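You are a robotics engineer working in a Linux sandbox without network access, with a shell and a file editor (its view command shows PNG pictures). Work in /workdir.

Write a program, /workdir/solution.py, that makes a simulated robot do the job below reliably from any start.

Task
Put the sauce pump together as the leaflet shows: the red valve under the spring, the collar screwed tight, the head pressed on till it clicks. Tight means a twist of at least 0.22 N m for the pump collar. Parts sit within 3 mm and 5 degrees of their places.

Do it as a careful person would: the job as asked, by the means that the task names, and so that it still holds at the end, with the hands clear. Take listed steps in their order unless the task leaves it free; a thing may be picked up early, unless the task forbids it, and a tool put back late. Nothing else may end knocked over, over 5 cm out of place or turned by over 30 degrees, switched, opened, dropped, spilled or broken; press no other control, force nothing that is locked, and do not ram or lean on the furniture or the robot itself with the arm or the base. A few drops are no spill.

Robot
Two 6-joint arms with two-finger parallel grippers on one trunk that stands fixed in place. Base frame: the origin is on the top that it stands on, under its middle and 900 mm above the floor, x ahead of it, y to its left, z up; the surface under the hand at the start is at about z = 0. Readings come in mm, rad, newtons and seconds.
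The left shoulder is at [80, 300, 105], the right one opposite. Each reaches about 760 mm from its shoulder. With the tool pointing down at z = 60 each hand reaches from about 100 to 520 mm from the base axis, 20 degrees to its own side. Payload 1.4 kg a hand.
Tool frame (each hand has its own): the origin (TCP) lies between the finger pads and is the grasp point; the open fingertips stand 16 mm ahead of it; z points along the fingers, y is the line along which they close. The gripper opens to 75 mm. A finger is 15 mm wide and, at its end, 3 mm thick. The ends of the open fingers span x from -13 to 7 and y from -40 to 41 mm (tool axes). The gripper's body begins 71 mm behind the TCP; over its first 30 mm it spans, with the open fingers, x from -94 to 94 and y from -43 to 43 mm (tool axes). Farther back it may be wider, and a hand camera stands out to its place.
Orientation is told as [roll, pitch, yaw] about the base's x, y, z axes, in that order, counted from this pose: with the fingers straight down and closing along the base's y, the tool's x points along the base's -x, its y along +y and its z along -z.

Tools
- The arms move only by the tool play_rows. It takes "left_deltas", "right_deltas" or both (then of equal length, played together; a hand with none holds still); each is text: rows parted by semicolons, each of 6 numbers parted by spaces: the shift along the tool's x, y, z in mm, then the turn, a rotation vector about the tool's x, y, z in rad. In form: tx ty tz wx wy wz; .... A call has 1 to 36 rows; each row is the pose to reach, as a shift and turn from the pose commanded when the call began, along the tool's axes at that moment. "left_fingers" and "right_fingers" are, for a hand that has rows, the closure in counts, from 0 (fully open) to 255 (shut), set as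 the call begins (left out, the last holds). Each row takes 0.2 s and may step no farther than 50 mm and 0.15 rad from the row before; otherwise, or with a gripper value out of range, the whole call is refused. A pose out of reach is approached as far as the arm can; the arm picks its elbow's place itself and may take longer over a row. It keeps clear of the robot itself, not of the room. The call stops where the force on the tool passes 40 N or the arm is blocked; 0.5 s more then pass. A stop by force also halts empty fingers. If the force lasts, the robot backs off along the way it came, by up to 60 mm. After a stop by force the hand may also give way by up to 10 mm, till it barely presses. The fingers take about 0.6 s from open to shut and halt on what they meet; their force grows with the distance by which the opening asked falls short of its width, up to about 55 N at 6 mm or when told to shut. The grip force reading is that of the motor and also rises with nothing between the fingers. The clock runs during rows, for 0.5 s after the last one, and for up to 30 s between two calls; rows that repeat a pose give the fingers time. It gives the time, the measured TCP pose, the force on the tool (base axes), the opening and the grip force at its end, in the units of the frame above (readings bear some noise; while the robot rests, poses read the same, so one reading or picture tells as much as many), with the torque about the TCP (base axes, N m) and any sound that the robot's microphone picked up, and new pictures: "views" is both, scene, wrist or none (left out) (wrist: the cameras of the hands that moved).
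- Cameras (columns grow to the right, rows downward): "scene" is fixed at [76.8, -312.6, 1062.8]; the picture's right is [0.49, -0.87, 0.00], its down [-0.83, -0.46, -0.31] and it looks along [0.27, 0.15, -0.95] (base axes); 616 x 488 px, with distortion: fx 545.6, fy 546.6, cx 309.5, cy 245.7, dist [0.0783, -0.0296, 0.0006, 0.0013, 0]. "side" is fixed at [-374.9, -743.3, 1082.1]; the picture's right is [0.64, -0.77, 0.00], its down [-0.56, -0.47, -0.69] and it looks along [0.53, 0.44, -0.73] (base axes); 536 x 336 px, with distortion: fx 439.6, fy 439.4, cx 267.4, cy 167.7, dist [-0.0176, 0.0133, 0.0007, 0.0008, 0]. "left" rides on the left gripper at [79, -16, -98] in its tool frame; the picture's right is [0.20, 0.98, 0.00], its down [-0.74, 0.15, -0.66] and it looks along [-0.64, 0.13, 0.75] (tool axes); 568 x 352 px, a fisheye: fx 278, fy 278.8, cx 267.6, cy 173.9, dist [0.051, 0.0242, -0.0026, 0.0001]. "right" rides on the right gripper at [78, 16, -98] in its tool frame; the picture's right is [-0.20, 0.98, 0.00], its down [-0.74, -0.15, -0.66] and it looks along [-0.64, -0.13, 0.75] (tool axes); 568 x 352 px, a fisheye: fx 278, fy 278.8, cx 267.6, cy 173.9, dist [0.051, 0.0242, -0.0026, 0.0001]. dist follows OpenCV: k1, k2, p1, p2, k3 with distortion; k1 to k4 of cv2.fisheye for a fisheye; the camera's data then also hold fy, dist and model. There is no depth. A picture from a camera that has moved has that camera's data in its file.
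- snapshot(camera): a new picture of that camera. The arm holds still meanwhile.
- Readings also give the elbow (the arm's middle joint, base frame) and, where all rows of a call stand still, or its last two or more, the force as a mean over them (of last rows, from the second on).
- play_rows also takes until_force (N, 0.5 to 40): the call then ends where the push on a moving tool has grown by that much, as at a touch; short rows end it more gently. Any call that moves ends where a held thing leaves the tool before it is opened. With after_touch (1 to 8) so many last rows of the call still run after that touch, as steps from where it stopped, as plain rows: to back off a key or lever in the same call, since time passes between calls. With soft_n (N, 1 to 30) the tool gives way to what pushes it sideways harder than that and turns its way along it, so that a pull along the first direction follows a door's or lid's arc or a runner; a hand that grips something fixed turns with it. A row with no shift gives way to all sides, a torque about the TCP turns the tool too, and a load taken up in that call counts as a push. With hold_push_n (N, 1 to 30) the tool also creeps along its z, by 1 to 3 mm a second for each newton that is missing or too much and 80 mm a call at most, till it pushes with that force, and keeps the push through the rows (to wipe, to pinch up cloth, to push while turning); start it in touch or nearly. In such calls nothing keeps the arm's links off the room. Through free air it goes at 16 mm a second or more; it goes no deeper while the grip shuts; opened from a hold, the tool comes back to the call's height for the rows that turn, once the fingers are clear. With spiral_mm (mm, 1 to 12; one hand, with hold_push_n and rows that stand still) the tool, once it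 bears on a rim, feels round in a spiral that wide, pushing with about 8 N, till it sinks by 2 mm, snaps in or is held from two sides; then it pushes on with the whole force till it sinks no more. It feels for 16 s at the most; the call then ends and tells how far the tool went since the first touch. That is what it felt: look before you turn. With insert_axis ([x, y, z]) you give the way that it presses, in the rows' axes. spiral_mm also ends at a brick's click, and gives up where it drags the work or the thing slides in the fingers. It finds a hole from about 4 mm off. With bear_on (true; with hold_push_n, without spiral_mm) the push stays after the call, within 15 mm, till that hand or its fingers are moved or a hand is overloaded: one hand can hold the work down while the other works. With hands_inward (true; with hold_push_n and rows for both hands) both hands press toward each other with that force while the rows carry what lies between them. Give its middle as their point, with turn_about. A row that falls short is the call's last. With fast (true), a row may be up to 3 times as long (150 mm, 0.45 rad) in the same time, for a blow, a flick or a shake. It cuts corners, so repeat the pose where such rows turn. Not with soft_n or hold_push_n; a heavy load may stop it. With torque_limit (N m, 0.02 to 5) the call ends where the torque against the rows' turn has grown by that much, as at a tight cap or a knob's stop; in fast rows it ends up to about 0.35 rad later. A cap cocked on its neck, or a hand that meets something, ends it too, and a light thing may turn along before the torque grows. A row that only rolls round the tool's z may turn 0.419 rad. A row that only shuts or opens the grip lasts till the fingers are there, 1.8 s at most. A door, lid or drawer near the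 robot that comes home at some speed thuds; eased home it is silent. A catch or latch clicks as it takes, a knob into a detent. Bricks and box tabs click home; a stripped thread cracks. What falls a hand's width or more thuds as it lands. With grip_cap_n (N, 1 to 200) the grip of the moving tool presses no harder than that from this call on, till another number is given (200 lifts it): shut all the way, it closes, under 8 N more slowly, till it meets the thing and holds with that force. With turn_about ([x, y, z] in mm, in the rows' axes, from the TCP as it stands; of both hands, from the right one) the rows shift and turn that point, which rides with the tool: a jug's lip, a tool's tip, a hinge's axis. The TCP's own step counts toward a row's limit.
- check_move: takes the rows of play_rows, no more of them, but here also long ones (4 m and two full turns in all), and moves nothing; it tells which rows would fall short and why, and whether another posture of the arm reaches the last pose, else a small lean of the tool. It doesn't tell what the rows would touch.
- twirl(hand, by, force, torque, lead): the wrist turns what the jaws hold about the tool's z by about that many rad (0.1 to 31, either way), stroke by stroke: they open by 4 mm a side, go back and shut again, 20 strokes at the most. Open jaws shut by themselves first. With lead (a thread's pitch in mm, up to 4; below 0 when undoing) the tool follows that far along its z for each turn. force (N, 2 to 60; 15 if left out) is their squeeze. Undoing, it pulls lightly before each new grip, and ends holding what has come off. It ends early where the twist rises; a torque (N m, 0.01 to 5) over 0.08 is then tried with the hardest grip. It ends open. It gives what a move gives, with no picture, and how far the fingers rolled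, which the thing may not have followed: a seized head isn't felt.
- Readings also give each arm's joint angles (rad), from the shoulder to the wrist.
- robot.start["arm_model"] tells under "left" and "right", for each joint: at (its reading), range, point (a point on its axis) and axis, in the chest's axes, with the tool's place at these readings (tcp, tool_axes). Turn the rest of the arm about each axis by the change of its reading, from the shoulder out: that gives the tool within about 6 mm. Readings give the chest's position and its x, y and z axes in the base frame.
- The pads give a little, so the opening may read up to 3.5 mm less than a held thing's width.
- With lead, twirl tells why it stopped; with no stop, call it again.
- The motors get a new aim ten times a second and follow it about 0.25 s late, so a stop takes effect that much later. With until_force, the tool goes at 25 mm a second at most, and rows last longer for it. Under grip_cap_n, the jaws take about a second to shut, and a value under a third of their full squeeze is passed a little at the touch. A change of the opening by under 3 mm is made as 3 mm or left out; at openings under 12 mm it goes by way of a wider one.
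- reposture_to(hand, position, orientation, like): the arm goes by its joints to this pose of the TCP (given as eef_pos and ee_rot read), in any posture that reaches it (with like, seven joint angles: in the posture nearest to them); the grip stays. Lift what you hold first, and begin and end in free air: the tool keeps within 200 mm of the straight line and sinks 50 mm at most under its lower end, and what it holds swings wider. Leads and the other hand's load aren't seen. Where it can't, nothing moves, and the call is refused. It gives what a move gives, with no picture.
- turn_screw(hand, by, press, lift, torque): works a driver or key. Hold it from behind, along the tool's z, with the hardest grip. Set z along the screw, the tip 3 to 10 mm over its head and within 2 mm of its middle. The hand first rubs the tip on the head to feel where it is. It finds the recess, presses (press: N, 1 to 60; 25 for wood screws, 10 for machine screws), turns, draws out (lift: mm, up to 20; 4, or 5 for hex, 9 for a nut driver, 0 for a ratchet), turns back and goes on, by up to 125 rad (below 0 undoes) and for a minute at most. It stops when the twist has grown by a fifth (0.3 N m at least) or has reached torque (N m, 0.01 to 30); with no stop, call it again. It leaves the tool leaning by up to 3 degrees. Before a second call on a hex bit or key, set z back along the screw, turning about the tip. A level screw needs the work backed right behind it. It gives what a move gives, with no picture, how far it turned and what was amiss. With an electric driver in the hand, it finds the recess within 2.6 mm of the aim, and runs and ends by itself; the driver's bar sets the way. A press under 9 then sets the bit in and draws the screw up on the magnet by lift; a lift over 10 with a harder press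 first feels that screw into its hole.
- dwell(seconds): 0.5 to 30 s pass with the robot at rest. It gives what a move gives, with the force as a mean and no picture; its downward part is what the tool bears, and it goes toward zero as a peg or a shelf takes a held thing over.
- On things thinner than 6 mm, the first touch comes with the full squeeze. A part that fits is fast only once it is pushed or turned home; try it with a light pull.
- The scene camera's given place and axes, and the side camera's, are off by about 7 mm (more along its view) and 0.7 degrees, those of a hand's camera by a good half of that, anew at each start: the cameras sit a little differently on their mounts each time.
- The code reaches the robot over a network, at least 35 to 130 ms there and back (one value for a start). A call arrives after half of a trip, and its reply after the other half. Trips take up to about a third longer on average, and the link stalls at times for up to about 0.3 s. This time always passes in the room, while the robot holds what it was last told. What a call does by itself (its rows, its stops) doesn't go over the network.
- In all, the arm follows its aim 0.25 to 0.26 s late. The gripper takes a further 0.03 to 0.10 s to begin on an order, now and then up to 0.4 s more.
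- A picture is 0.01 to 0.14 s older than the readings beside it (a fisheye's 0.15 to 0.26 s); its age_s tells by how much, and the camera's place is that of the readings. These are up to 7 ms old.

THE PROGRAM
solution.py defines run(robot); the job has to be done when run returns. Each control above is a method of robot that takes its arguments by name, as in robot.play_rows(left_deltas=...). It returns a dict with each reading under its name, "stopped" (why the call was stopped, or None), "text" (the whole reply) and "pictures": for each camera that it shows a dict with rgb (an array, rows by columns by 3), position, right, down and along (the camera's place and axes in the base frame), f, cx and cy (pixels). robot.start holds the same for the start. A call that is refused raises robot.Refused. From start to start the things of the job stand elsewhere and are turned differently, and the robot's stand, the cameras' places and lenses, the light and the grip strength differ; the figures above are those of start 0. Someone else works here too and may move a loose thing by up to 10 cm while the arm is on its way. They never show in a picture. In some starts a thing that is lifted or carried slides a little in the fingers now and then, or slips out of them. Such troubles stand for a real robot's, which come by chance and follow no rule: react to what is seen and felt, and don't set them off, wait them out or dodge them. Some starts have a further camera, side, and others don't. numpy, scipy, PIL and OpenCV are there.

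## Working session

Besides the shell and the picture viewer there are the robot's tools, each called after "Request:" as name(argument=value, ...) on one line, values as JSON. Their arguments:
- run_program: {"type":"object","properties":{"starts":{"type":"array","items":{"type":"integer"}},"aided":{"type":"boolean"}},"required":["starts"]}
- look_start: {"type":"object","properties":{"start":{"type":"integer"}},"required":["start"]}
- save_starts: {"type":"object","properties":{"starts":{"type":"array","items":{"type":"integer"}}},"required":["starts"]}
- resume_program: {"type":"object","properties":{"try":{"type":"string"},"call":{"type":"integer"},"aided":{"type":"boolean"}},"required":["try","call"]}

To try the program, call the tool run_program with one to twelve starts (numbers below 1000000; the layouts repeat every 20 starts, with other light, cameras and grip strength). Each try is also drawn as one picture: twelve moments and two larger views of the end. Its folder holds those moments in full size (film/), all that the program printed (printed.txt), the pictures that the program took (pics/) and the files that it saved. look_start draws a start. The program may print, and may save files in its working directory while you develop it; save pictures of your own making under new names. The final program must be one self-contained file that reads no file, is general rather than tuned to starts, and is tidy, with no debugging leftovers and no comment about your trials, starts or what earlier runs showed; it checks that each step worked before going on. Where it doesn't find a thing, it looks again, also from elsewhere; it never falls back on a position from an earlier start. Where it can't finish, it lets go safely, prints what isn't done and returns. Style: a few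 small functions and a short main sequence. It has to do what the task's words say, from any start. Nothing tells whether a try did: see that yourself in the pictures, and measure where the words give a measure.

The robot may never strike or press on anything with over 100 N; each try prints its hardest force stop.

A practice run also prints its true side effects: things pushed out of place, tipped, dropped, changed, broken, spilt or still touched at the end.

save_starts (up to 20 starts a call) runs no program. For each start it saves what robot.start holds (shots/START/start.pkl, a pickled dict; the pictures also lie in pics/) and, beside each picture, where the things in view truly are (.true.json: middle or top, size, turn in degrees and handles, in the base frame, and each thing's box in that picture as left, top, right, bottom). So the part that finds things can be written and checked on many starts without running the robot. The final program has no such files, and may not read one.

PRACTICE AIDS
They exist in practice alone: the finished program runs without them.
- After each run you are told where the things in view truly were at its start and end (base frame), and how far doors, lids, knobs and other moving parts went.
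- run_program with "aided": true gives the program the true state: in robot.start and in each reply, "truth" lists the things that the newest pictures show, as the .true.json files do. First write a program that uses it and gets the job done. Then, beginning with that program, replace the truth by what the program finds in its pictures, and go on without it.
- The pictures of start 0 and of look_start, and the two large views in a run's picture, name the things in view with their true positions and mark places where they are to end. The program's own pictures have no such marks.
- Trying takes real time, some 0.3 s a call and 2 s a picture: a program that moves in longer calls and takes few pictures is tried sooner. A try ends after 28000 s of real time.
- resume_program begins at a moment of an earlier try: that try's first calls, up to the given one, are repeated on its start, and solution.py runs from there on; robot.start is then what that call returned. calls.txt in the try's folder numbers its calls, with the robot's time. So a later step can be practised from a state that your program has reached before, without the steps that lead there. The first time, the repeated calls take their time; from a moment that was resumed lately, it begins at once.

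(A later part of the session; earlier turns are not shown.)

```bash
cd /workdir && ls && wc -l src/*.py *.py && cat src/a_core.py
```

```text
__pycache__
dev.py
ed.py
exp.py
fit0.py
free.pkl
lib0.py
mont.py
old
pics
plot.py
runs
shots
solution.py
src
start0
t_c.py
t_cal.py
t_cal2.py
t_coil.py
t_col.py
t_col2.py
t_col3.py
t_d.py
t_dim.py
t_e.py
t_f.py
t_fix.py
t_free.py
t_j.py
t_k.py
t_l.py
t_m.py
t_plan.py
t_prof.py
t_reg.py
t_s.py
t_show.py
t_v.py
tbl.py
tbl.txt
v
   400 src/a_core.py
   218 src/b_shapes.py
   234 src/c_see.py
   117 src/d_calib.py
   148 src/e_plan.py
   143 src/f_job.py
   228 src/g_work.py
    31 dev.py
     7 ed.py
   118 exp.py
    25 fit0.py
   121 lib0.py
    11 mont.py
    14 plot.py
    10 solution.py
    18 t_c.py
    22 t_cal.py
    31 t_cal2.py
    23 t_coil.py
    37 t_col.py
    15 t_col2.py
    32 t_col3.py
     7 t_d.py
    18 t_dim.py
    12 t_e.py
    32 t_f.py
    16 t_fix.py
    40 t_free.py
    24 t_j.py
    27 t_k.py
     4 t_l.py
    21 t_m.py
    10 t_plan.py
    18 t_prof.py
    18 t_reg.py
     9 t_s.py
     9 t_show.py
    13 t_v.py
     9 tbl.py
  2290 total
"""Puts the sauce pump together: lid, barrel, valve, spring, plunger, collar, two rings and the head.

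Lengths are in mm and angles in rad. A pose is a 4x4 matrix in the base frame; most helpers also take stacks of them.
"""
import itertools
from dataclasses import dataclass, field, replace
from functools import cached_property

import cv2
import numpy as np
from numpy.linalg import inv, norm
from scipy.spatial import ConvexHull
from scipy.spatial.transform import Rotation

X, Y, Z = np.eye(3)
DEG = np.pi / 180


class Trouble(Exception):
    """A step did not work out."""


# ---------------------------------------------------------------- geometry

def shift(vector):
    vector = np.asarray(vector, float)
    pose = np.tile(np.eye(4), vector.shape[:-1] + (1, 1))
    pose[..., :3, 3] = vector
    return pose


def turn(axis, angle):
    vector = np.asarray(angle, float)[..., None] * axis
    pose = shift(0 * vector)
    pose[..., :3, :3] = Rotation.from_rotvec(vector.reshape(-1, 3)).as_matrix().reshape(vector.shape + (3,))
    return pose


def from_row(row):
    """The pose for a shift and a rotation vector."""
    return shift(row[..., :3]) @ turn(row[..., 3:], 1.0)


def to_row(pose):
    return np.concatenate([pose[..., :3, 3], Rotation.from_matrix(pose[..., :3, :3]).as_rotvec()], -1)


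def place(pose):
    return pose[..., :3, 3]


def yaw(pose):
    return np.arctan2(pose[..., 1, 0], pose[..., 0, 0])


def tilt(pose):
    return np.arccos(np.clip(pose[..., 2, 2], -1, 1))


def apply(pose, points):
    return points @ np.swapaxes(pose[..., :3, :3], -1, -2) + pose[..., None, :3, 3]


def unit(vector):
    return vector / np.maximum(norm(vector, axis=-1, keepdims=True), 1e-9)


def wrap(angle, period=2 * np.pi):
    return (angle + period / 2) % period - period / 2


def grid(*values):
    return [mesh.ravel() for mesh in np.meshgrid(*values, indexing="ij")]


def robust_step(residuals, x, rounds=8):
    """Improves x, whose prior is the unit normal, by one linearisation; residuals well over 0.5 count as outliers."""
    here = residuals(x)
    slopes = np.transpose([(residuals(x + 1e-3 * axis) - here) / 1e-3 for axis in np.eye(len(x))])
    step = 0 * x
    for _ in range(rounds):
        weighted = slopes.T * (1 / (1 + ((here + slopes @ step) / 0.5) ** 2))
        step = -np.linalg.solve(weighted @ slopes + np.eye(len(x)), weighted @ here + x)
    return x + step


def tool_pose(position, heading, lean, roll=0.0):
    """The fingers point down, swung by lean towards the compass direction heading."""
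    return shift(position) @ turn(Z, heading) @ turn(Y, np.pi - lean) @ turn(Z, roll)


# ---------------------------------------------------------------- kinematics

SIDES = {"left": 1, "right": -1}
LOWEST = np.array([-2.58, -1.535, 0.035, -1.535, 0.035, -2.059])
HIGHEST = np.array([2.58, 2.059, 3.054, 1.535, 3.106, 2.059])
BACKLASH = np.array([0.04, 0.03, 0, 0.1, 0.18, 0.18]) * DEG  # how far a joint trails its reading
STICTION = np.array([0.08, 0.2, 0.12, 0.56, 0.53, 0.55]) * DEG  # how far the reading trails the command
COMPLIANCE = np.array([0.2, 0.18, 0.14, 2.1, 2.1, 2.1]) * DEG / 1000  # how far a joint yields to each N mm
UPPER_ARM, FOREARM, WRIST, HAND = np.array([[0, 0, 264], [-60, 0, 245], [0, 0, 73.7], [44, 0, 166.5]])


def links(side, joints):
    """Frames of shoulder, elbow, forearm's end, wrist and tool; side is 1 for the left arm and -1 for the right."""
    q = np.moveaxis(joints, -1, 0)
    shoulder = shift([60, 300 * side, 105]) @ turn(Z, -side * q[0]) @ shift(20 * X) @ turn(Y, q[1])
    elbow = shoulder @ shift(UPPER_ARM) @ turn(Y, q[2])
    forearm = elbow @ shift(FOREARM) @ turn(Y, q[3])
    wrist = forearm @ shift(WRIST) @ turn(X, side * (np.pi / 2 - q[4]))
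    return shoulder, elbow, forearm, wrist, wrist @ turn(Z, -side * q[5]) @ shift(HAND)


def solve_joints(side, tool):
    """Inverse kinematics; NaN where the arm is too short."""
    wrist = place(tool @ shift(-HAND)) - [60, 300 * side, 105]
    heading = np.arctan2(wrist[..., 1], wrist[..., 0])
    axes = turn(Z, -heading) @ tool
    pitch = np.arctan2(axes[..., 0, 2], axes[..., 2, 2]) % (2 * np.pi)
    out = norm(wrist[..., :2], axis=-1) - 20 - WRIST[2] * np.sin(pitch)
    up = wrist[..., 2] - WRIST[2] * np.cos(pitch)
    a, b, crank = norm(UPPER_ARM), norm(FOREARM), np.arctan2(FOREARM[0], FOREARM[2])
    cosine = (out ** 2 + up ** 2 - a * a - b * b) / (2 * a * b)
    bend = np.arccos(np.where(abs(cosine) <= 1, cosine, np.nan))
    shoulder = np.arctan2(out, up) - np.arctan2(b * np.sin(bend), a + b * cosine)
    return np.stack([-side * heading, shoulder, bend - crank, pitch - shoulder - bend + crank,
                     np.pi / 2 + side * np.arcsin(np.clip(axes[..., 1, 2], -1, 1)),
                     -side * np.arctan2(axes[..., 1, 0], axes[..., 1, 1])], -1)


# ---------------------------------------------------------------- cameras

def camera_pose(picture):
    pose = shift(picture["position"])
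    pose[:3, :3] = Rotation.from_matrix(np.transpose([picture[key] for key in ("right", "down", "along")])).as_matrix()
    return pose


@dataclass(eq=False)
class View:
    """A picture with its camera's pose and with the joints, tool poses and openings of both arms at that moment."""
    camera: str
    picture: dict
    pose: np.ndarray
    joints: dict
    hands: dict
    balance: np.ndarray  # the gains that take the camera's colour cast away
    maps: dict = field(default_factory=dict)

    @cached_property
    def linear(self):
        return (self.picture["rgb"].astype(np.float32) / 255) ** 1.5

    def project(self, points, pose=None):
        pose = self.pose if pose is None else pose
        x, y, z = np.moveaxis((points - place(pose)) @ pose[:3, :3], -1, 0)
        lens = self.picture
        if lens["model"] == "fisheye":
            radius = np.hypot(x, y) + 1e-9
            angle = np.minimum(np.arctan2(radius, z), 1.6)
            scale = angle * np.polyval([*lens["dist"][3::-1], 1], angle ** 2) / radius
            u, v = x * scale, y * scale
        else:
            k1, k2, p1, p2, k3 = lens["dist"]
            x, y = x / np.maximum(z, 1), y / np.maximum(z, 1)
            square = np.minimum(x * x + y * y, 1.5)
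            scale = np.polyval([k3, k2, k1, 1], square)
            u = x * scale + 2 * p1 * x * y + p2 * (square + 2 * x * x)
            v = y * scale + 2 * p2 * x * y + p1 * (square + 2 * y * y)
        return np.stack([lens["f"] * u + lens["cx"], lens["fy"] * v + lens["cy"]], -1)

    def moved(self, move):
        """The same picture, with its camera and that camera's hand taken to lie elsewhere."""
        hands = {name: (move @ tool if name == self.camera else tool, opening) for name, (tool, opening) in self.hands.items()}
        return replace(self, pose=move @ self.pose, hands=hands)

    def rays(self, pixels):
        """Unit directions in the camera's frame."""
        lens = self.picture
        matrix = np.array([[lens["f"], 0, lens["cx"]], [0, lens["fy"], lens["cy"]], [0, 0, 1]])
        undistort = cv2.fisheye.undistortPoints if lens["model"] == "fisheye" else cv2.undistortPoints
        flat = undistort(np.array(pixels, float).reshape(-1, 1, 2), matrix, np.array(lens["dist"], float))[:, 0]
        return unit(np.c_[flat, np.ones(len(flat))])


def sample(image, pixels):
    """Interpolated values; NaN outside the picture."""
    flat = np.ascontiguousarray(pixels, np.float32).reshape(-1, 2)
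    rows = np.resize(flat, (len(flat) // 512 + 1, 512, 2))
    values = cv2.remap(image, rows, None, cv2.INTER_LINEAR, borderValue=[np.nan] * 4)
    return values.reshape(-1, *image.shape[2:])[:len(flat)].reshape(pixels.shape[:-1] + image.shape[2:])


def pixels_across(view, points, outwards, along, pose=None):
    """Pixels of edge points, and the edge's unit normals in the picture on the side that outwards points to."""
    pixels, out, ahead = (view.project(points + 0.2 * step, pose) for step in (0, outwards, along))
    normals = unit(ahead - pixels)[..., ::-1] * [1, -1]
    return pixels, normals * np.where(((out - pixels) * normals).sum(-1, keepdims=True) < 0, -1, 1)


def strongest_step(strength, offsets, spread):
    """For each row of edge strengths: the offset of the best peak near zero, and that peak's height."""
    strength = np.nan_to_num(strength)
    before, here, after = strength[:, :-2], strength[:, 1:-1], strength[:, 2:]
    peaks = np.where((here >= before) & (here > after) & (before != 0) & (after != 0), np.maximum(here, 0), 0)
    best = np.arange(len(peaks)), (np.sqrt(peaks) * np.exp(-0.5 * (offsets[1:-1] / spread) ** 2)).argmax(1)
    bulge = np.minimum(before[best] - 2 * here[best] + after[best], -1e-9)
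    fraction = np.clip(0.5 * (before[best] - after[best]) / bulge, -0.5, 0.5)
    return offsets[1:-1][best[1]] + fraction * (offsets[1] - offsets[0]), peaks[best]


# ---------------------------------------------------------------- arms

class ArmModel:
    """How an arm and its camera truly lie at given readings.

    The error holds 6 joint offsets, 6 numbers for the camera's mount, the shoulder's sag and a shift of the base."""

    def __init__(self, side, mount, error):
        self.side, self.mount, self.error = side, mount @ from_row(error[6:12]), error
        home = solve_joints(side, tool_pose([400, 297 * side, 130], 0, 0))
        wrong, right = place(links(side, np.array([home + self.offsets(home), home]))[-1])
        self.base = shift(error[13:] + right - wrong)

    def offsets(self, joints):
        return self.error[:6] + (self.error[12] + 0.002) * (np.sin(joints[..., 1:2]) - 0.3) * np.eye(6)[1]

    def links(self, joints):
        return [self.base @ link for link in links(self.side, joints + self.offsets(joints))]

    def tool(self, joints):
        return self.links(joints)[-1]

    def solve(self, tool):
        joints = solve_joints(self.side, inv(self.base) @ tool)
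        return joints - self.offsets(joints - self.error[:6])


def room(joints):
    """How far these joints are from the nearest limit."""
    return np.nan_to_num(np.minimum(joints - LOWEST, HIGHEST - joints).min(-1), nan=-9)


class Arm:
    """One arm: its readings, and moves to true poses."""

    def __init__(self, rig, name, side):
        self.rig, self.name, self.side = rig, name, side
        self.read_joints = solve_joints(side, self.read_pose())
        self.slack, self.lead, self.asked = np.zeros((3, 6))
        self.drawn_mount = inv(self.read_pose()) @ camera_pose(rig.robot.start["pictures"][name])
        self.model = ArmModel(side, self.drawn_mount, np.zeros(16))
        self.load = self.hold = None  # the part in the fingers, and its pose in the tool's frame

    def reading(self, key):
        return np.array(self.rig.reply[f"{self.name}_{key}"])

    def read_pose(self):
        roll, pitch, heading = self.reading("ee_rot")
        return shift(self.reading("eef_pos")) @ turn(Z, heading) @ turn(Y, pitch) @ turn(X, roll) @ turn(Y, np.pi)

    def update(self):
        moved = solve_joints(self.side, self.read_pose()) - self.read_joints
        self.slack = np.clip(self.slack + moved, -BACKLASH, BACKLASH)
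        self.lead = np.clip(self.lead + self.asked, -STICTION, STICTION) * (not self.rig.reply["stopped"])
        self.read_joints, self.asked = self.read_joints + moved, np.zeros(6)
        if self.load:
            self.load.pose = self.pose() @ self.hold

    def joints(self):
        return self.read_joints - self.slack

    def pose(self):
        return self.model.tool(self.joints())

    def opening(self):
        return float(self.reading("opening"))

    def rows(self, path, gain):
        """Text rows that lead through these joints, allowing for backlash and stiction."""
        most, extra = BACKLASH + STICTION, self.slack + self.lead
        commands = [self.joints() + extra]
        for step, joints in zip(np.diff([self.joints(), *path], axis=0), path):
            extra = np.clip(extra + gain * step, -most, most)
            commands.append(joints + extra)
        self.asked, tools = commands[-1] - commands[0], links(self.side, np.array(commands))[-1]
        return ";".join(" ".join(f"{value:.4f}" for value in row) for row in to_row(inv(tools[0]) @ tools[1:]))

    def play(self, path, opening=None, gain=6, **options):
        options[self.name + "_deltas"] = self.rows(np.asarray(path), gain)
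        if opening is not None:
            options[self.name + "_fingers"] = int(round(255 * (1 - opening / 75)))
        reply = self.rig.call("play_rows", **options)
        if self.load and self.opening() < 4:
            lost, self.load = self.load, None
            raise Trouble(f"the {lost.name} slipped out of the fingers")
        return reply

    def between(self, start, end, step=35.0):
        """Evenly spaced joints after start, up to end, close enough to be rows."""
        tools = links(self.side, np.linspace(start, end, 9))[-1]
        moves = to_row(inv(tools[:-1]) @ tools[1:])
        count = 8 * max(norm(moves[:, :3], axis=1).max() / step, norm(moves[:, 3:], axis=1).max() / 0.1)
        return np.linspace(start, end, int(count) + 2)[1:]

    def swing(self, *waypoints, **options):
        """Goes through these joints."""
        corners = [self.joints(), *waypoints]
        path = np.vstack([self.between(a, b) for a, b in zip(corners, corners[1:])] + 2 * [corners[-1]])
        for begin in range(0, len(path), 36):
            reply = self.play(path[begin:begin + 36], **options)
            if reply["stopped"]:
                raise Trouble(f"the {self.name} arm was stopped on its way: {reply['stopped']}")

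    def line(self, goal, step=15.0):
        """Joints along the straight way to a tool pose."""
        start = self.pose()
        move = to_row(inv(start) @ goal)
        count = min(34, int(max(norm(move[:3]) / step, norm(move[3:]) / 0.08)) + 1)
        path = self.model.solve(start @ from_row(np.linspace(0, 1, count + 1)[1:, None] * move))
        if np.isnan(path).any():
            raise Trouble(f"a place is out of the {self.name} arm's reach")
        return path

    def slide(self, goal, step=15.0, **options):
        path = self.line(goal, step)
        return self.play([*path, path[-1], path[-1]], **options)

    def settle(self, goal, point, within=0.6, step=15.0):
        """Goes straight to a tool pose, and corrects until this point of the tool's frame is in its place."""
        self.slide(goal, step)
        for _ in range(6):
            miss = place(goal @ shift(point)) - place(self.pose() @ shift(point))
            if norm(miss * [1, 1, 0.5]) < within:
                break
            self.slide(shift(miss) @ self.pose())

    def push(self):
        return self.reading("ft_force")[2]

    def lower(self, goal, point, force, stride=1.5):
        """Goes straight down to a tool pose, pushing with about that force at the most, and then eases off.

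        The joints are wound up just as an upright force bends them. Returns how far the point stays above its goal."""
        def above(joints):
            return place(self.model.tool(joints) @ shift(point))[..., 2] - place(goal @ shift(point))[2]

        strain, lag, wound, stuck = np.zeros(6), 0.0, 0.0, 0.0
        for _ in range(90):
            joints, height = self.joints(), above(self.joints())
            if height + 0.3 * max(self.push() - 4, 0) < 0.4 or stuck > 1 + force / 2.5 or (stuck and self.push() > force):
                break
            step = min(1.5 if stuck else stride, max(height + 0.3, 1.2))
            more = max(0, lag - 2.5) - wound
            here, below = self.model.solve(shift(np.outer([height, height - step + more], Z)) @ goal)
            bend = -COMPLIANCE * (above(joints + 1e-4 * np.eye(6)) - height) / 1e-4
            aim = joints + 0.6 * (here - joints) + below - here + 3 * more * bend
            self.play([aim] * 3, gain=0)
            short = step - height + above(self.joints())
            strain, lag, wound = strain + aim - self.joints(), max(0, lag + short), wound + more
            stuck = stuck + short if short > 0.4 else 0
        for _ in range(5):
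            joints = self.joints()
            if self.push() < 5 and lag < 3:
                break
            self.play([joints - strain] * 3, gain=0)
            strain, lag = joints - self.joints(), 0
        return above(self.joints())

    def grip(self, opening, **options):
        return self.play([self.joints()] * 4, opening, **options)


class Rig:
    """The robot with its newest readings."""

    def __init__(self, robot):
        self.robot, self.reply = robot, robot.start
        self.arms = {name: Arm(self, name, side) for name, side in SIDES.items()}
        self.scene_error, self.balance = np.zeros(6), {camera: np.ones(3) for camera in ("scene", *SIDES)}

    def call(self, control, **options):
        try:
            self.reply = getattr(self.robot, control)(**options)
        except self.robot.Refused as refusal:
            raise Trouble(f"{control} was refused: {refusal}") from refusal
        for arm in self.arms.values():
            arm.update()
        return self.reply

    def look(self, camera):
        picture = self.robot.snapshot(camera=camera)["pictures"][camera]
        if camera in self.arms:
            pose = self.arms[camera].pose() @ self.arms[camera].model.mount
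        else:
            pose = camera_pose(picture) @ from_row(self.scene_error)
        return View(camera, picture, pose, {name: arm.joints() for name, arm in self.arms.items()},
                    {name: (arm.pose(), arm.opening()) for name, arm in self.arms.items()}, self.balance[camera])

    def other(self, arm):
        return self.arms["right" if arm.name == "left" else "left"]
```

```bash
cd /workdir && cat src/b_shapes.py src/c_see.py
```

```text
# ---------------------------------------------------------------- shapes

class Solid:
    """The convex hull of some corners, with points spread along its edges."""

    def __init__(self, corners, colour=None):
        self.corners, self.colour = np.array(corners, float), colour
        self.centre = self.corners.mean(0)
        self.radius = norm(self.corners - self.centre, axis=1).max()
        hull = ConvexHull(self.corners)
        self.planes, normals, samples = np.unique(hull.equations.round(5), axis=0), hull.equations[:, :3], []
        for face, k in zip(*np.nonzero(hull.neighbors > np.arange(len(normals))[:, None])):
            other = hull.neighbors[face, k]
            if normals[face] @ normals[other] < 0.9999:
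                a, b = self.corners[np.delete(hull.simplices[face], k)]
                count = int(norm(b - a) / max(3, self.radius / 12)) + 1
                samples += [(a + (i + 0.5) / count * (b - a), (b - a) / count, normals[face], normals[other])
                            for i in range(count)]
        self.points, self.along, *self.faces = np.moveaxis(np.array(samples), 1, 0)

    @cached_property
    def skin(self):
        """Points spread over the surface."""
        spacing, triangles = np.clip(self.radius / 9, 4, 14), self.corners[ConvexHull(self.corners).simplices]
        shares = np.array([(a, b, 24 - a - b) for a in range(25) for b in range(25 - a)]) / 24
        points = np.vstack([self.corners, *(shares @ triangles)])
        return points[np.unique(np.round(points / spacing), axis=0, return_index=True)[1]]

    def moved(self, pose):
        return Solid(apply(pose, self.corners), self.colour)

    def distance(self, points):
        """From outside a lower bound; negative inside."""
        distance = norm(points - self.centre, axis=-1) - self.radius
        near = distance < 30
        distance[near] = (points[near] @ self.planes[:, :3].T + self.planes[:, 3]).max(-1)
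        return distance

    def hides(self, eye, points, depth=1.0):
        """Whether the line from the eye to each point, drawn out by depth, passes through the solid."""
        lines, middle = points - eye, self.centre - eye
        hidden = (lines @ middle) ** 2 > (lines ** 2).sum(-1) * (middle @ middle - self.radius ** 2)
        if hidden.any():
            slope = lines[hidden] @ self.planes[:, :3].T + 1e-12
            meet = -(eye @ self.planes[:, :3].T + self.planes[:, 3] + 0.05) / slope
            enter, leave = np.where(slope < 0, meet, 0).max(-1), np.where(slope > 0, meet, depth).min(-1)
            hidden[hidden] = np.maximum(enter, 0) < np.minimum(leave, depth)
        return hidden


def slab(width, depth, corner, low, high, colour=None):
    """An upright block with rounded corners."""
    angles = (np.arange(32) + 0.5) * np.pi / 16
    round_ = np.c_[np.cos(angles), np.sin(angles)]
    rim = np.sign(round_) * [width / 2 - corner, depth / 2 - corner] + 1.002 * corner * round_
    return Solid([(*point, z) for point in rim for z in (low, high)], colour)


def disc(width, low, high, colour=None):
    return slab(width, width, width / 2, low, high, colour)


def lathe(colour, *profile):
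    """A round solid from pairs of width and height."""
    return Solid(np.vstack([disc(width, z, z + 1).corners[::2] for width, z in profile]), colour)


def hole(width, height):
    return disc(width, height - 0.05, height + 0.05, "hole")


def box(x, y, z, colour=None):
    return Solid(list(itertools.product(x, y, z)), colour)


@dataclass(eq=False)
class Thing:
    name: str
    solids: list
    pose: np.ndarray = None
    berth: float = 1.0  # how wide a berth it is given, compared with other things

    def outline(self, eye):
        """Where each coloured solid ends as seen from the eye: its colour and, in the thing's frame, the points,
        the outward directions and the steps along the edge."""
        eye = place(inv(self.pose) @ shift(eye))
        for solid in (solid for solid in self.solids if solid.colour):
            facing = [((eye - solid.points) * normals).sum(1) > 0 for normals in solid.faces]
            rim = np.nonzero(facing[0] != facing[1])[0]
            for other in (other for other in self.solids if other is not solid):
                rim = rim[~other.hides(eye, solid.points[rim], 9 if other.colour == solid.colour else 1)]
            yield solid.colour, solid.points[rim], sum(solid.faces)[rim], solid.along[rim]

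    def hides(self, eye, points):
        eye, points = place(inv(self.pose) @ shift(eye)), apply(inv(self.pose), points)
        return np.any([solid.hides(eye, points) for solid in self.solids], axis=0)

    def distance(self, points):
        local = apply(inv(self.pose), points)
        return np.min([solid.distance(local) for solid in self.solids], axis=0)

    def at(self, pose):
        return replace(self, pose=pose)


def clearance(movers, obstacles, enough=12.0):
    """The narrowest gap, counted in berths, for each pose in the movers' stacks of poses."""
    gaps = np.full(len(movers[0].pose), enough)
    pieces = [(mover.pose, solid) for mover in movers for solid in mover.solids]
    centres = np.array([place(poses @ shift(solid.centre)) for poses, solid in pieces])
    for obstacle in obstacles:
        for (poses, solid), distance in zip(pieces, obstacle.distance(centres)):
            near = (distance - solid.radius < gaps * obstacle.berth) & (gaps > 0)
            if near.any():
                gap = obstacle.distance(apply(poses[near], solid.skin)).min(-1) / obstacle.berth
                gaps[near] = np.minimum(gaps[near], gap)
    return gaps


FINGER = np.array([(5.94, 0, 14.53), (5.94, 2.6, 14.53), (-6.11, 0, 14.53), (-6.11, 2.6, 14.53), (-18.63, 0, 0.53),
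                   (-18.63, 4, 0.53), (6.57, 6.93, -12.85), (7.23, 16.75, -38), (7.3, 0, -57), (7.3, 16.75, -57),
                   (-66, 0, -57), (-66, 9, -57)])
FINGERS = [Solid(FINGER), Solid(FINGER * [1, -1, 1])]
PALM = box((-76, 26), (-46, 46), (-82, -57))
BODY = [disc(62, -135, -80).moved(shift(-44 * X)),
        box((-20, 70), (-22, 22), (-112, -88)), box((58, 98), (-36, 36), (-122, -80)),
        box((-80, -8), (-42, 42), (-200, -130))]


def hand(tool, opening):
    fingers = [Thing("finger", [finger], tool @ shift(sign * opening / 2 * Y)) for finger, sign in zip(FINGERS, (1, -1))]
    return fingers + [Thing("palm", [PALM], tool), Thing("body", BODY, tool)]


def hands(view):
    """What of the grippers can get in a picture's way."""
    pieces = [(name, piece) for name in SIDES for piece in hand(*view.hands[name])]
    return [piece for name, piece in pieces if (name, piece.name) != (view.camera, "body")]


def limbs(arm, joints, opening):
    """The arm from the elbow on, as things."""
    _, elbow, forearm, _, tool = arm.model.links(joints)
    return hand(tool, opening) + [Thing("forearm", FOREARM_SOLIDS, elbow), Thing("wrist", WRIST_SOLIDS, forearm)]


FOREARM_SOLIDS = [box((-95, -25), (-35, 35), (-30, 245))]
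WRIST_SOLIDS = [box((-38, 38), (-42, 42), (-35, 100))]
UPPER_ARM_SOLIDS = [box((-42, 42), (-48, 48), (-40, 305))]

BOARD_TOP, BOARD_COLOUR = 12.0, np.array([100, 130, 161])
BOARD = [slab(260, 620, 14, 0, BOARD_TOP, "blue")]
PLUNGER_SOCKET = np.array([75, -125, BOARD_TOP])


def fixtures(board):
    """What stands fast: the top, the board with its sockets, the robot's feet, and room for what is behind the board."""
    leaflet = Solid([(x, y, z) for x, z in ((168, 0), (320, 270), (420, 270), (420, 0)) for y in (-15, 470)])
    printer = Solid([(x, y, z) for x, z in ((165, 0), (165, 35), (205, 110), (400, 110), (400, 0)) for y in (-175, -15)])
    behind = [leaflet, printer, box((150, 400), (-620, -250), (0, 190)), box((-60, 160), (-560, -330), (0, 75)),
              box((10, 135), (322, 550), (0, 105)), box((110, 400), (440, 800), (0, 330))]
    sockets = [disc(width, 0, height).moved(shift([x, y, BOARD_TOP]))
               for x, y, width, height in ((75, -125, 30, 8), (75, 125, 38, 16), (75, -200, 10, 14))]
    feet = [disc(width, 0, height).moved(shift([x, y, 0]))
            for x, y, width, height in ((0, 0, 110, 600), (60, 300, 110, 150), (60, -300, 110, 150))]
    return [Thing("top", [box((-300, 900), (-900, 900), (-50, 0))], np.eye(4), 0.3), replace(board, berth=0.3),
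            Thing("behind", behind, board.pose), Thing("sockets", sockets, board.pose), Thing("feet", feet, np.eye(4))]


@dataclass(eq=False)
class Part(Thing):
    """A part of the pump; its frame lies in the middle of its underside. Heights on the pump count from the
    crock's underside, and the crock's label and the head's spout point along x."""
    grips: tuple = ()  # where it can be held: height and width, best first
    turns: int = 24  # in how many positions about its axis it is the same
    gates: tuple = ()  # what it is lined up with, and at which height on the pump it starts to go in there
    free: float = 0.0  # the height from which it can be let go
    seat: float = 0.0  # its height when home
    force: float = 8.0  # the hardest push that it is given
    reversible: bool = False
    peg: bool = False  # it goes into a hole that the fingers cannot follow it into

    @property
    def mouth(self):
        return self.gates[0][1]

    @property
    def middle(self):
        return self.solids[0].centre * Z


def pump_parts():
    """The parts in the leaflet's order."""
    spout = disc(7.3, 15, 60, "brown").moved(shift(16 * Z) @ turn(Y, 90 * DEG))
    nozzle = disc(7, 0, 10, "brown").moved(shift([59, 0, 16]) @ turn(Y, 150 * DEG))
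    ring = dict(solids=[disc(24, 0, 12, "yellow"), hole(13, 0), hole(13, 12)], grips=((11, 24), (13, 24), (6, 24)),
                gates=(("stem", 197),), free=178, reversible=True)
    parts = [
        Part("crock", [slab(110, 110, 8, 1, 99, "cream"), slab(111.5, 111.5, 8, 0, 100, "pale"),
                       slab(100, 100, 6, 100, 100.1, "hole")], turns=1),
        Part("lid", [slab(114, 114, 10, 11, 13, "white"), slab(113, 113, 10, 6, 11), slab(98, 98, 8, 0, 6),
                     disc(35.5, 13, 26, "steel"), hole(28, 26.5)],
             grips=((23, 36), (25, 36)), turns=4, gates=(("crock", 100),), free=94, seat=94),
        Part("barrel", [lathe("white", (24, 0), (28, 2), (28, 86)), disc(35, 86, 96, "white"), hole(22.4, 96)],
             grips=((95, 35), (68, 28), (50, 28), (32, 28)), gates=(("lid", 120),), free=103, seat=34, force=24, peg=True),
        Part("valve", [lathe("red", (17, 0), (20.5, 1.7), (20.5, 14.3), (17, 16))], grips=((17, 21), (15, 21), (8, 21)),
             gates=(("barrel", 130),), free=126, seat=40, force=24, reversible=True, peg=True),
        Part("spring", [disc(20, 0, 46, "coil")], grips=((36, 20), (25, 20)),
             gates=(("barrel", 130),), free=120, seat=56, force=26, reversible=True, peg=True),
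        Part("plunger", [disc(21, 0, 16, "black"), disc(12, 16, 85, "steel"), lathe("steel", (7.7, 85), (7.7, 93), (5, 95))],
             grips=((58, 12), (72, 12)), gates=(("barrel", 130),), free=104, seat=102, force=33, peg=True),
        Part("collar", [disc(46, 0, 26, "black"), hole(12.8, 26), hole(36, 0)], grips=((17, 46), (21, 46), (13, 46)),
             gates=(("stem", 197), ("barrel", 130)), free=121, seat=108),
        Part("first ring", **ring, seat=134),
        Part("second ring", **ring, seat=146),
        Part("head", [lathe("brown", (33.5, 0), (33.5, 22), (29, 25)), spout, nozzle], grips=((14, 34), (18, 34)),
             turns=1, gates=(("stem", 197),), free=187, seat=187, force=28)]
    return {part.name: part for part in parts}
# ---------------------------------------------------------------- seeing

ANY = (-9, -8, 8, 9)
COLOURS = {  # for warmth, pinkness and brightness: where the likeness begins, is full, is still full, and ends
    "blue": ((-9, -8, -0.35, 0), ANY, ANY),
    "cream": ((0, 0.15, 0.44, 0.56), (-0.36, -0.24, -0.06, 0.03), (-0.9, -0.4, 8, 9)),
    "pale": ((-0.35, -0.1, 0.42, 0.56), (-0.36, -0.24, 0.06, 0.15), (-0.9, -0.4, 8, 9)),
    "white": ((-0.25, -0.03, 0.15, 0.33), (-0.2, -0.09, 0.02, 0.12), (-0.5, -0.05, 8, 9)),
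    "red": (ANY, (0.2, 0.55, 8, 9), ANY),
    "yellow": (ANY, (-9, -8, -0.45, -0.22), ANY),
    "brown": ((0.03, 0.25, 8, 9), (-0.05, 0.06, 0.35, 0.55), (-9, -8, 0.1, 0.5)),
    "black": ((-0.42, -0.15, 0.17, 0.42), (-0.22, -0.09, 0.07, 0.17), (-9, -8, -0.25, 0.2)),
    "coil": ((-9, -8, 0.35, 0.7), (-0.3, -0.15, 0.08, 0.2), ANY),
    "hole": (ANY, ANY, (-9, -8, -2.5, 0.8)),
    "steel": (ANY, ANY, ANY)}
STEPS = {"coil": 0.6, "hole": 0.12}  # these are told by a fall of their likeness across the edge


def ramp(value, low, high):
    return np.clip((value - low) / (high - low), 0, 1)


def blur(image, width):
    return cv2.GaussianBlur(image.astype(np.float32), (0, 0), width)


def likeness(view, colour):
    """For each pixel, from 0 to 1, how well it could be a surface of that colour; a coil is told by its glitter."""
    if colour not in view.maps:
        balanced = blur(view.picture["rgb"] * view.balance, 2.5 if colour == "coil" else 0.7)
        red, green, blue = np.moveaxis(np.log((balanced + 8) / 128), -1, 0)
        shares = [np.interp(measure, knots, (0, 1, 1, 0))
                  for measure, knots in zip((red - blue, red + blue - 2 * green, green), COLOURS[colour])]
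        if colour == "coil":
            grey = blur(np.sqrt(view.picture["rgb"].mean(2) / 255), 0.5)
            closed, opened = (cv2.morphologyEx(grey, kind, np.ones((7, 7))) for kind in (cv2.MORPH_CLOSE, cv2.MORPH_OPEN))
            glitter = blur(closed - opened, 1)
            shares.append(ramp(glitter + cv2.morphologyEx(glitter, cv2.MORPH_OPEN, np.ones((6, 6))), 0.04, 0.26))
        view.maps[colour] = np.prod(shares, axis=0).astype(np.float32)
    return view.maps[colour]


def shown(view, points, covers):
    """Whether the points lie in the picture with none of the covers before them."""
    pixels, (rows, columns, _) = view.project(points), view.picture["rgb"].shape
    inside = (pixels > 3).all(-1) & (pixels < [columns - 4, rows - 4]).all(-1)
    for cover in covers + hands(view):
        inside[inside] = ~cover.hides(place(view.pose), points[inside])
    return inside


@dataclass
class Edges:
    """Points of a thing's outline in one picture: their places in the thing's frame, their pixels and outward normals,
    the length of outline that each stands for, and from 0 to 1 how much the picture looks like that edge at OFFSETS."""
    local: np.ndarray
    pixels: np.ndarray
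    normals: np.ndarray
    lengths: np.ndarray
    signs: np.ndarray

    def moves(self, view, pose, camera=None):
        """By how many pixels each point moves outwards when the thing takes this pose."""
        return ((view.project(apply(pose, self.local), camera) - self.pixels) * self.normals).sum(-1)


def edge_signs(view, colour, pixels, normals, offsets):
    lines, beside = pixels[:, None] + offsets[:, None] * normals[:, None], normals[:, None, ::-1] * [1, -1]
    inside, outside = (sample(likeness(view, colour), lines + k * normals[:, None]) for k in (-2, 2))
    gate = ramp(inside - outside, 0, STEPS[colour]) if colour in STEPS else inside * (1 - 0.6 * outside)
    image = likeness(view, colour) if colour == "coil" else view.linear
    profiles = sum(sample(image, lines + k * beside) for k in (-1, 0, 1)).reshape(*inside.shape, -1) / 3
    change = norm(np.gradient(profiles, 0.5, axis=1), axis=-1) / (norm(profiles, axis=-1) + 0.3)
    crest = cv2.dilate(np.nan_to_num(change), np.ones((1, 7)))
    return np.nan_to_num(gate * (change / (crest + 1e-6)) ** 2 * crest / (crest + 0.025))


def find_edges(view, thing, covers, offsets):
    found = [(np.zeros((0, 3)), np.zeros((0, 2)), np.zeros((0, 2)), np.zeros(0), np.zeros((0, len(offsets))))]
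    for colour, local, outwards, along in thing.outline(place(view.pose)):
        points, outwards, along = apply(thing.pose, local), outwards @ thing.pose[:3, :3].T, along @ thing.pose[:3, :3].T
        kept = shown(view, points, covers) & shown(view, points + 1.5 * unit(outwards), covers)
        if kept.any():
            pixels, normals = pixels_across(view, points[kept], outwards[kept], unit(along[kept]))
            lengths = norm(view.project((points + along)[kept]) - pixels, axis=1)
            found.append((local[kept], pixels, normals, lengths, edge_signs(view, colour, pixels, normals, offsets)))
    return Edges(*map(np.concatenate, zip(*found)))


def fit(views, thing, freedoms, covers, scales=(1, 0.3), slack=0.6):
    """The pose near the thing's own in which its outline best lies on edges in the pictures, and what share of it does.

    Each freedom is a row of shift and turn, in the thing's frame, by about which the pose may be off;
    the pictures may disagree by about slack mm."""
    random, best = np.random.default_rng(0), np.zeros(len(freedoms))
    for scale in scales:
        if not views:
            return thing.pose, 0.0
        poses = thing.pose @ from_row((best + 0.01 * np.eye(len(best) + 1, len(best), -1)) @ freedoms)
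        nearest = min(norm(place(view.pose) - place(poses[0])) / view.picture["f"] for view in views)
        spread = max(norm(to_row(from_row(freedoms))[:, :3], axis=1).max(), 40 * abs(freedoms[:, 3:]).max())
        count = int(np.clip(5 * scale * spread / nearest, 10, 160))
        edges = [find_edges(view, thing.at(poses[0]), covers, np.arange(-count, count + 1) / 2) for view in views]
        slopes = 200 * np.hstack([edge.moves(view, poses[1:]) for edge, view in zip(edges, views)]).astype(np.float32)
        lengths, signs = np.hstack([edge.lengths for edge in edges]), np.vstack([edge.signs for edge in edges])
        if lengths.sum() < 20:
            return poses[0], 0.0
        steps, middles = np.zeros((1, len(best))), np.arange(len(signs)) * signs.shape[1] + count + 0.5
        for noise in scale * 0.55 ** np.arange(7):
            width = max(0.25 * noise * np.median(norm(slopes, axis=0)), slack / nearest)
            soft = cv2.GaussianBlur(cv2.dilate(signs, np.ones((1, 2 * int(width) + 1))), (0, 1), width + 0.3)
            tries = steps[random.integers(len(steps), size=500)] + noise * random.normal(size=(500, len(best)))
            tries = np.vstack([steps, tries])
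            totals = soft.take((middles + np.clip(tries.astype(np.float32) @ slopes, -count, count)).astype(int)) @ lengths
            order = np.argsort(1.5 * ((best + tries) ** 2).sum(1) - totals)[:15]
            steps = tries[order]
        best = best + steps[0]
    return thing.pose @ from_row(best @ freedoms), totals[order[0]] / (lengths.sum() + 30)


def freedoms(shifts, turns, pivot=0 * Z, axes=np.eye(3)):
    """Shifts along three axes and turns about them in degrees, with the turns about the pivot; all in a thing's frame."""
    turned = np.array(turns)[:, None] * DEG * axes
    rows = np.block([[np.array(shifts)[:, None] * axes, 0 * axes], [np.cross(pivot, turned), turned]])
    return rows[rows.any(1)]


def glimpse(view, thing, point, covers, reach=3.0, sway=0.0):
    """The move that takes a point of a thing to where this one picture shows it, and how well the thing fits there."""
    ray = unit(place(thing.pose @ shift(point)) - place(view.pose))
    across = unit(np.cross(Z, ray))
    axes = np.array([across, np.cross(ray, across), ray]) @ thing.pose[:3, :3]
    square = np.ptp(np.vstack([solid.corners for solid in thing.solids])[:, 0]) > 60
    loose = np.vstack([freedoms((reach, reach, 1.2), (0, 0, sway), point, axes), freedoms(0 * Z, 1.5 * square * Z, point)])
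    pose, score = fit([view], thing, loose, covers, (1, 0.4, 0.15), 0.2)
    spin = turn(Z, square * to_row(pose @ inv(thing.pose))[5])
    return shift(place(pose @ shift(point))) @ spin @ shift(-place(thing.pose @ shift(point))), score


def find_board(scene):
    points = np.transpose(grid(np.arange(50, 650, 5), np.arange(-650, 650, 5), [BOARD_TOP]))
    blue = np.nan_to_num(sample(likeness(scene, "blue"), scene.project(points))).reshape(120, -1)
    middle = points[cv2.blur(blue, (124, 52), borderType=cv2.BORDER_CONSTANT).argmax()]
    board = Thing("board", BOARD, shift(middle * [1, 1, 0]))
    pose, score = fit([scene], board, freedoms((25, 25, 15), (0, 0, 3)), [])
    if score < 0.15:
        raise Trouble("the board is not in sight")
    return board.at(shift(-pose[2, 3] * Z) @ pose)


def resting(part, pose, board):
    """The pose, raised or lowered until the part just lies on the board or the top."""
    points = apply(pose, np.vstack([solid.skin for solid in part.solids]))
    floor = BOARD_TOP * (board.distance(points * [1, 1, 0] + 6 * Z) < 0)
    return shift((floor - points[:, 2]).max() * Z) @ pose


def likely_places(views, part, board, covers):
    """Where over the board and beside it the pictures agree on the part's colour, the best first."""
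    body, step = part.solids[0], 4
    size = np.ptp(body.corners, axis=0)
    flat = apply(board.pose, np.transpose(grid(np.arange(-220, 210, step), np.arange(-400, 400, step), [0])))
    votes = []
    for height in np.linspace(size.min() / 2, BOARD_TOP + body.centre[2], 3):
        points = flat + height * Z
        seen = np.array([shown(view, points, covers) / norm(points - place(view.pose), axis=1) for view in views])
        likes = np.nan_to_num([sample(likeness(view, body.colour), view.project(points)) for view in views])
        share = ((seen * likes).sum(0) / (seen.sum(0) + 0.002)).reshape(-1, 200)
        votes.append(blur(share ** 2, size[0] / 5 / step) - 0.7 * blur(share ** 2, size[0] / step))
    votes = np.max(votes, axis=0)
    peaks = ((votes == cv2.dilate(votes, np.ones((int(size[0] / step) | 1,) * 2))) & (votes > 0.02)).ravel()
    for cover in covers:
        peaks[peaks] = cover.distance(flat[peaks] + (BOARD_TOP + 7) * Z) > 4
    order = np.argsort(-votes.ravel()[peaks])
    return flat[peaks][order], votes.ravel()[peaks][order]


def best_views(views, point, covers, count):
    seeing = [view for view in views if shown(view, point[None], covers)[0]]
    return sorted(seeing, key=lambda view: norm(place(view.pose) - point) / view.picture["f"])[:count]


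def ways_to_lie(part, point, board):
    """Poses in which a part may rest about here: upright, tipped over the board's rim, or on its side."""
    around = np.arange(12) * 30 * DEG
    spins = turn(Z, around[:3] if part.name in ("crock", "lid") else around if part.name == "head" else around[:1])
    turns, size = [spins], np.ptp(part.solids[0].corners, axis=0)
    rim, ahead, left = board.distance(point + np.array([0 * X, X, Y]) + 6 * Z)
    if size[0] < 60 and size[2] < 30 and -8 < rim < size[0] / 2:
        turns.append(turn(unit(np.array([rim - left, ahead - rim, 0])), 24 * DEG) @ spins)
    if part.turns == 24:
        turns.append(turn(Z, around[:6] if part.reversible else around) @ turn(Y, (72 if size[2] > 60 else 90) * DEG))
    return [resting(part, shift(point) @ turned @ shift(-part.solids[0].centre), board) for turned in np.vstack(turns)]


def refit(views, part, pose, board, covers, reach=4.0):
    """Fits a part's pose to the nearest pictures; it is taken to lie flat unless it fits much better aslant."""
    views, covers = best_views(views, place(pose @ shift(part.middle)), covers, 8), covers + [board]
    pose, score = fit(views, part.at(pose), freedoms([reach] * 3, (8, 8, 8 * (part.turns < 24)), part.middle), covers)
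    level = turn(unit(np.cross(Z, pose[:3, 2])) @ pose[:3, :3], -wrap(tilt(pose), 90 * DEG))
    flat = resting(part, pose @ shift(part.middle) @ level @ shift(-part.middle), board)
    spin = 5 * (part.turns < 24 or abs(flat[2, 2]) < 0.5)
    flat, flat_score = fit(views, part.at(flat), freedoms((reach / 2, reach / 2, 1), spin * Z, part.middle, flat[:3, :3]), covers)
    return (flat, flat_score) if flat_score > 0.88 * score else (pose, 0.88 * score)


def find(views, part, board, covers):
    """Poses that the part may be in, each with how well it fits, the best first."""
    size = np.ptp(part.solids[0].corners, axis=0)
    places, votes = likely_places(views, part, board, covers)
    loose, found = freedoms(np.clip(size / 4, 4, 25), (10, 10, 15 * (part.turns < 24)), part.middle), []
    for point, vote in zip(places[:8], votes):
        if vote < 0.25 * votes[0] or any(score > 0.47 for _, score in found):
            break
        near = best_views(views, point + (BOARD_TOP + part.middle[2]) * Z, covers, 5)
        rough = [fit(near, part.at(pose), loose, covers + [board], (1, 0.4)) for pose in ways_to_lie(part, point, board)]
        fine = [refit(views, part, pose, board, covers, size.max() / 20 + 2) for pose, _ in best_first(rough)[:2]]
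        found.append(best_first(fine)[0])
    return best_first(found)


def best_first(fits):
    return sorted(fits, key=lambda result: -result[1])


def label_shares(views, crock, covers):
    """For each of the crock's four sides, how dark the pictures show it where a label would be; NaN if they do not."""
    spots, shares = np.transpose(grid([57], np.arange(-30, 31, 6), np.arange(26, 60, 6))), []
    for side in crock.pose @ turn(Z, np.arange(4) * 90 * DEG):
        points = apply(side, spots)
        facing = [view for view in views if unit(place(view.pose) - points[0]) @ side[:3, 0] > 0.25]
        pale = np.hstack([[], *(sample(likeness(view, "pale"), view.project(points))[shown(view, points, covers)] for view in facing)])
        shares.append(1 - pale.mean() if len(pale) > 40 else np.nan)
    return np.array(shares)
```

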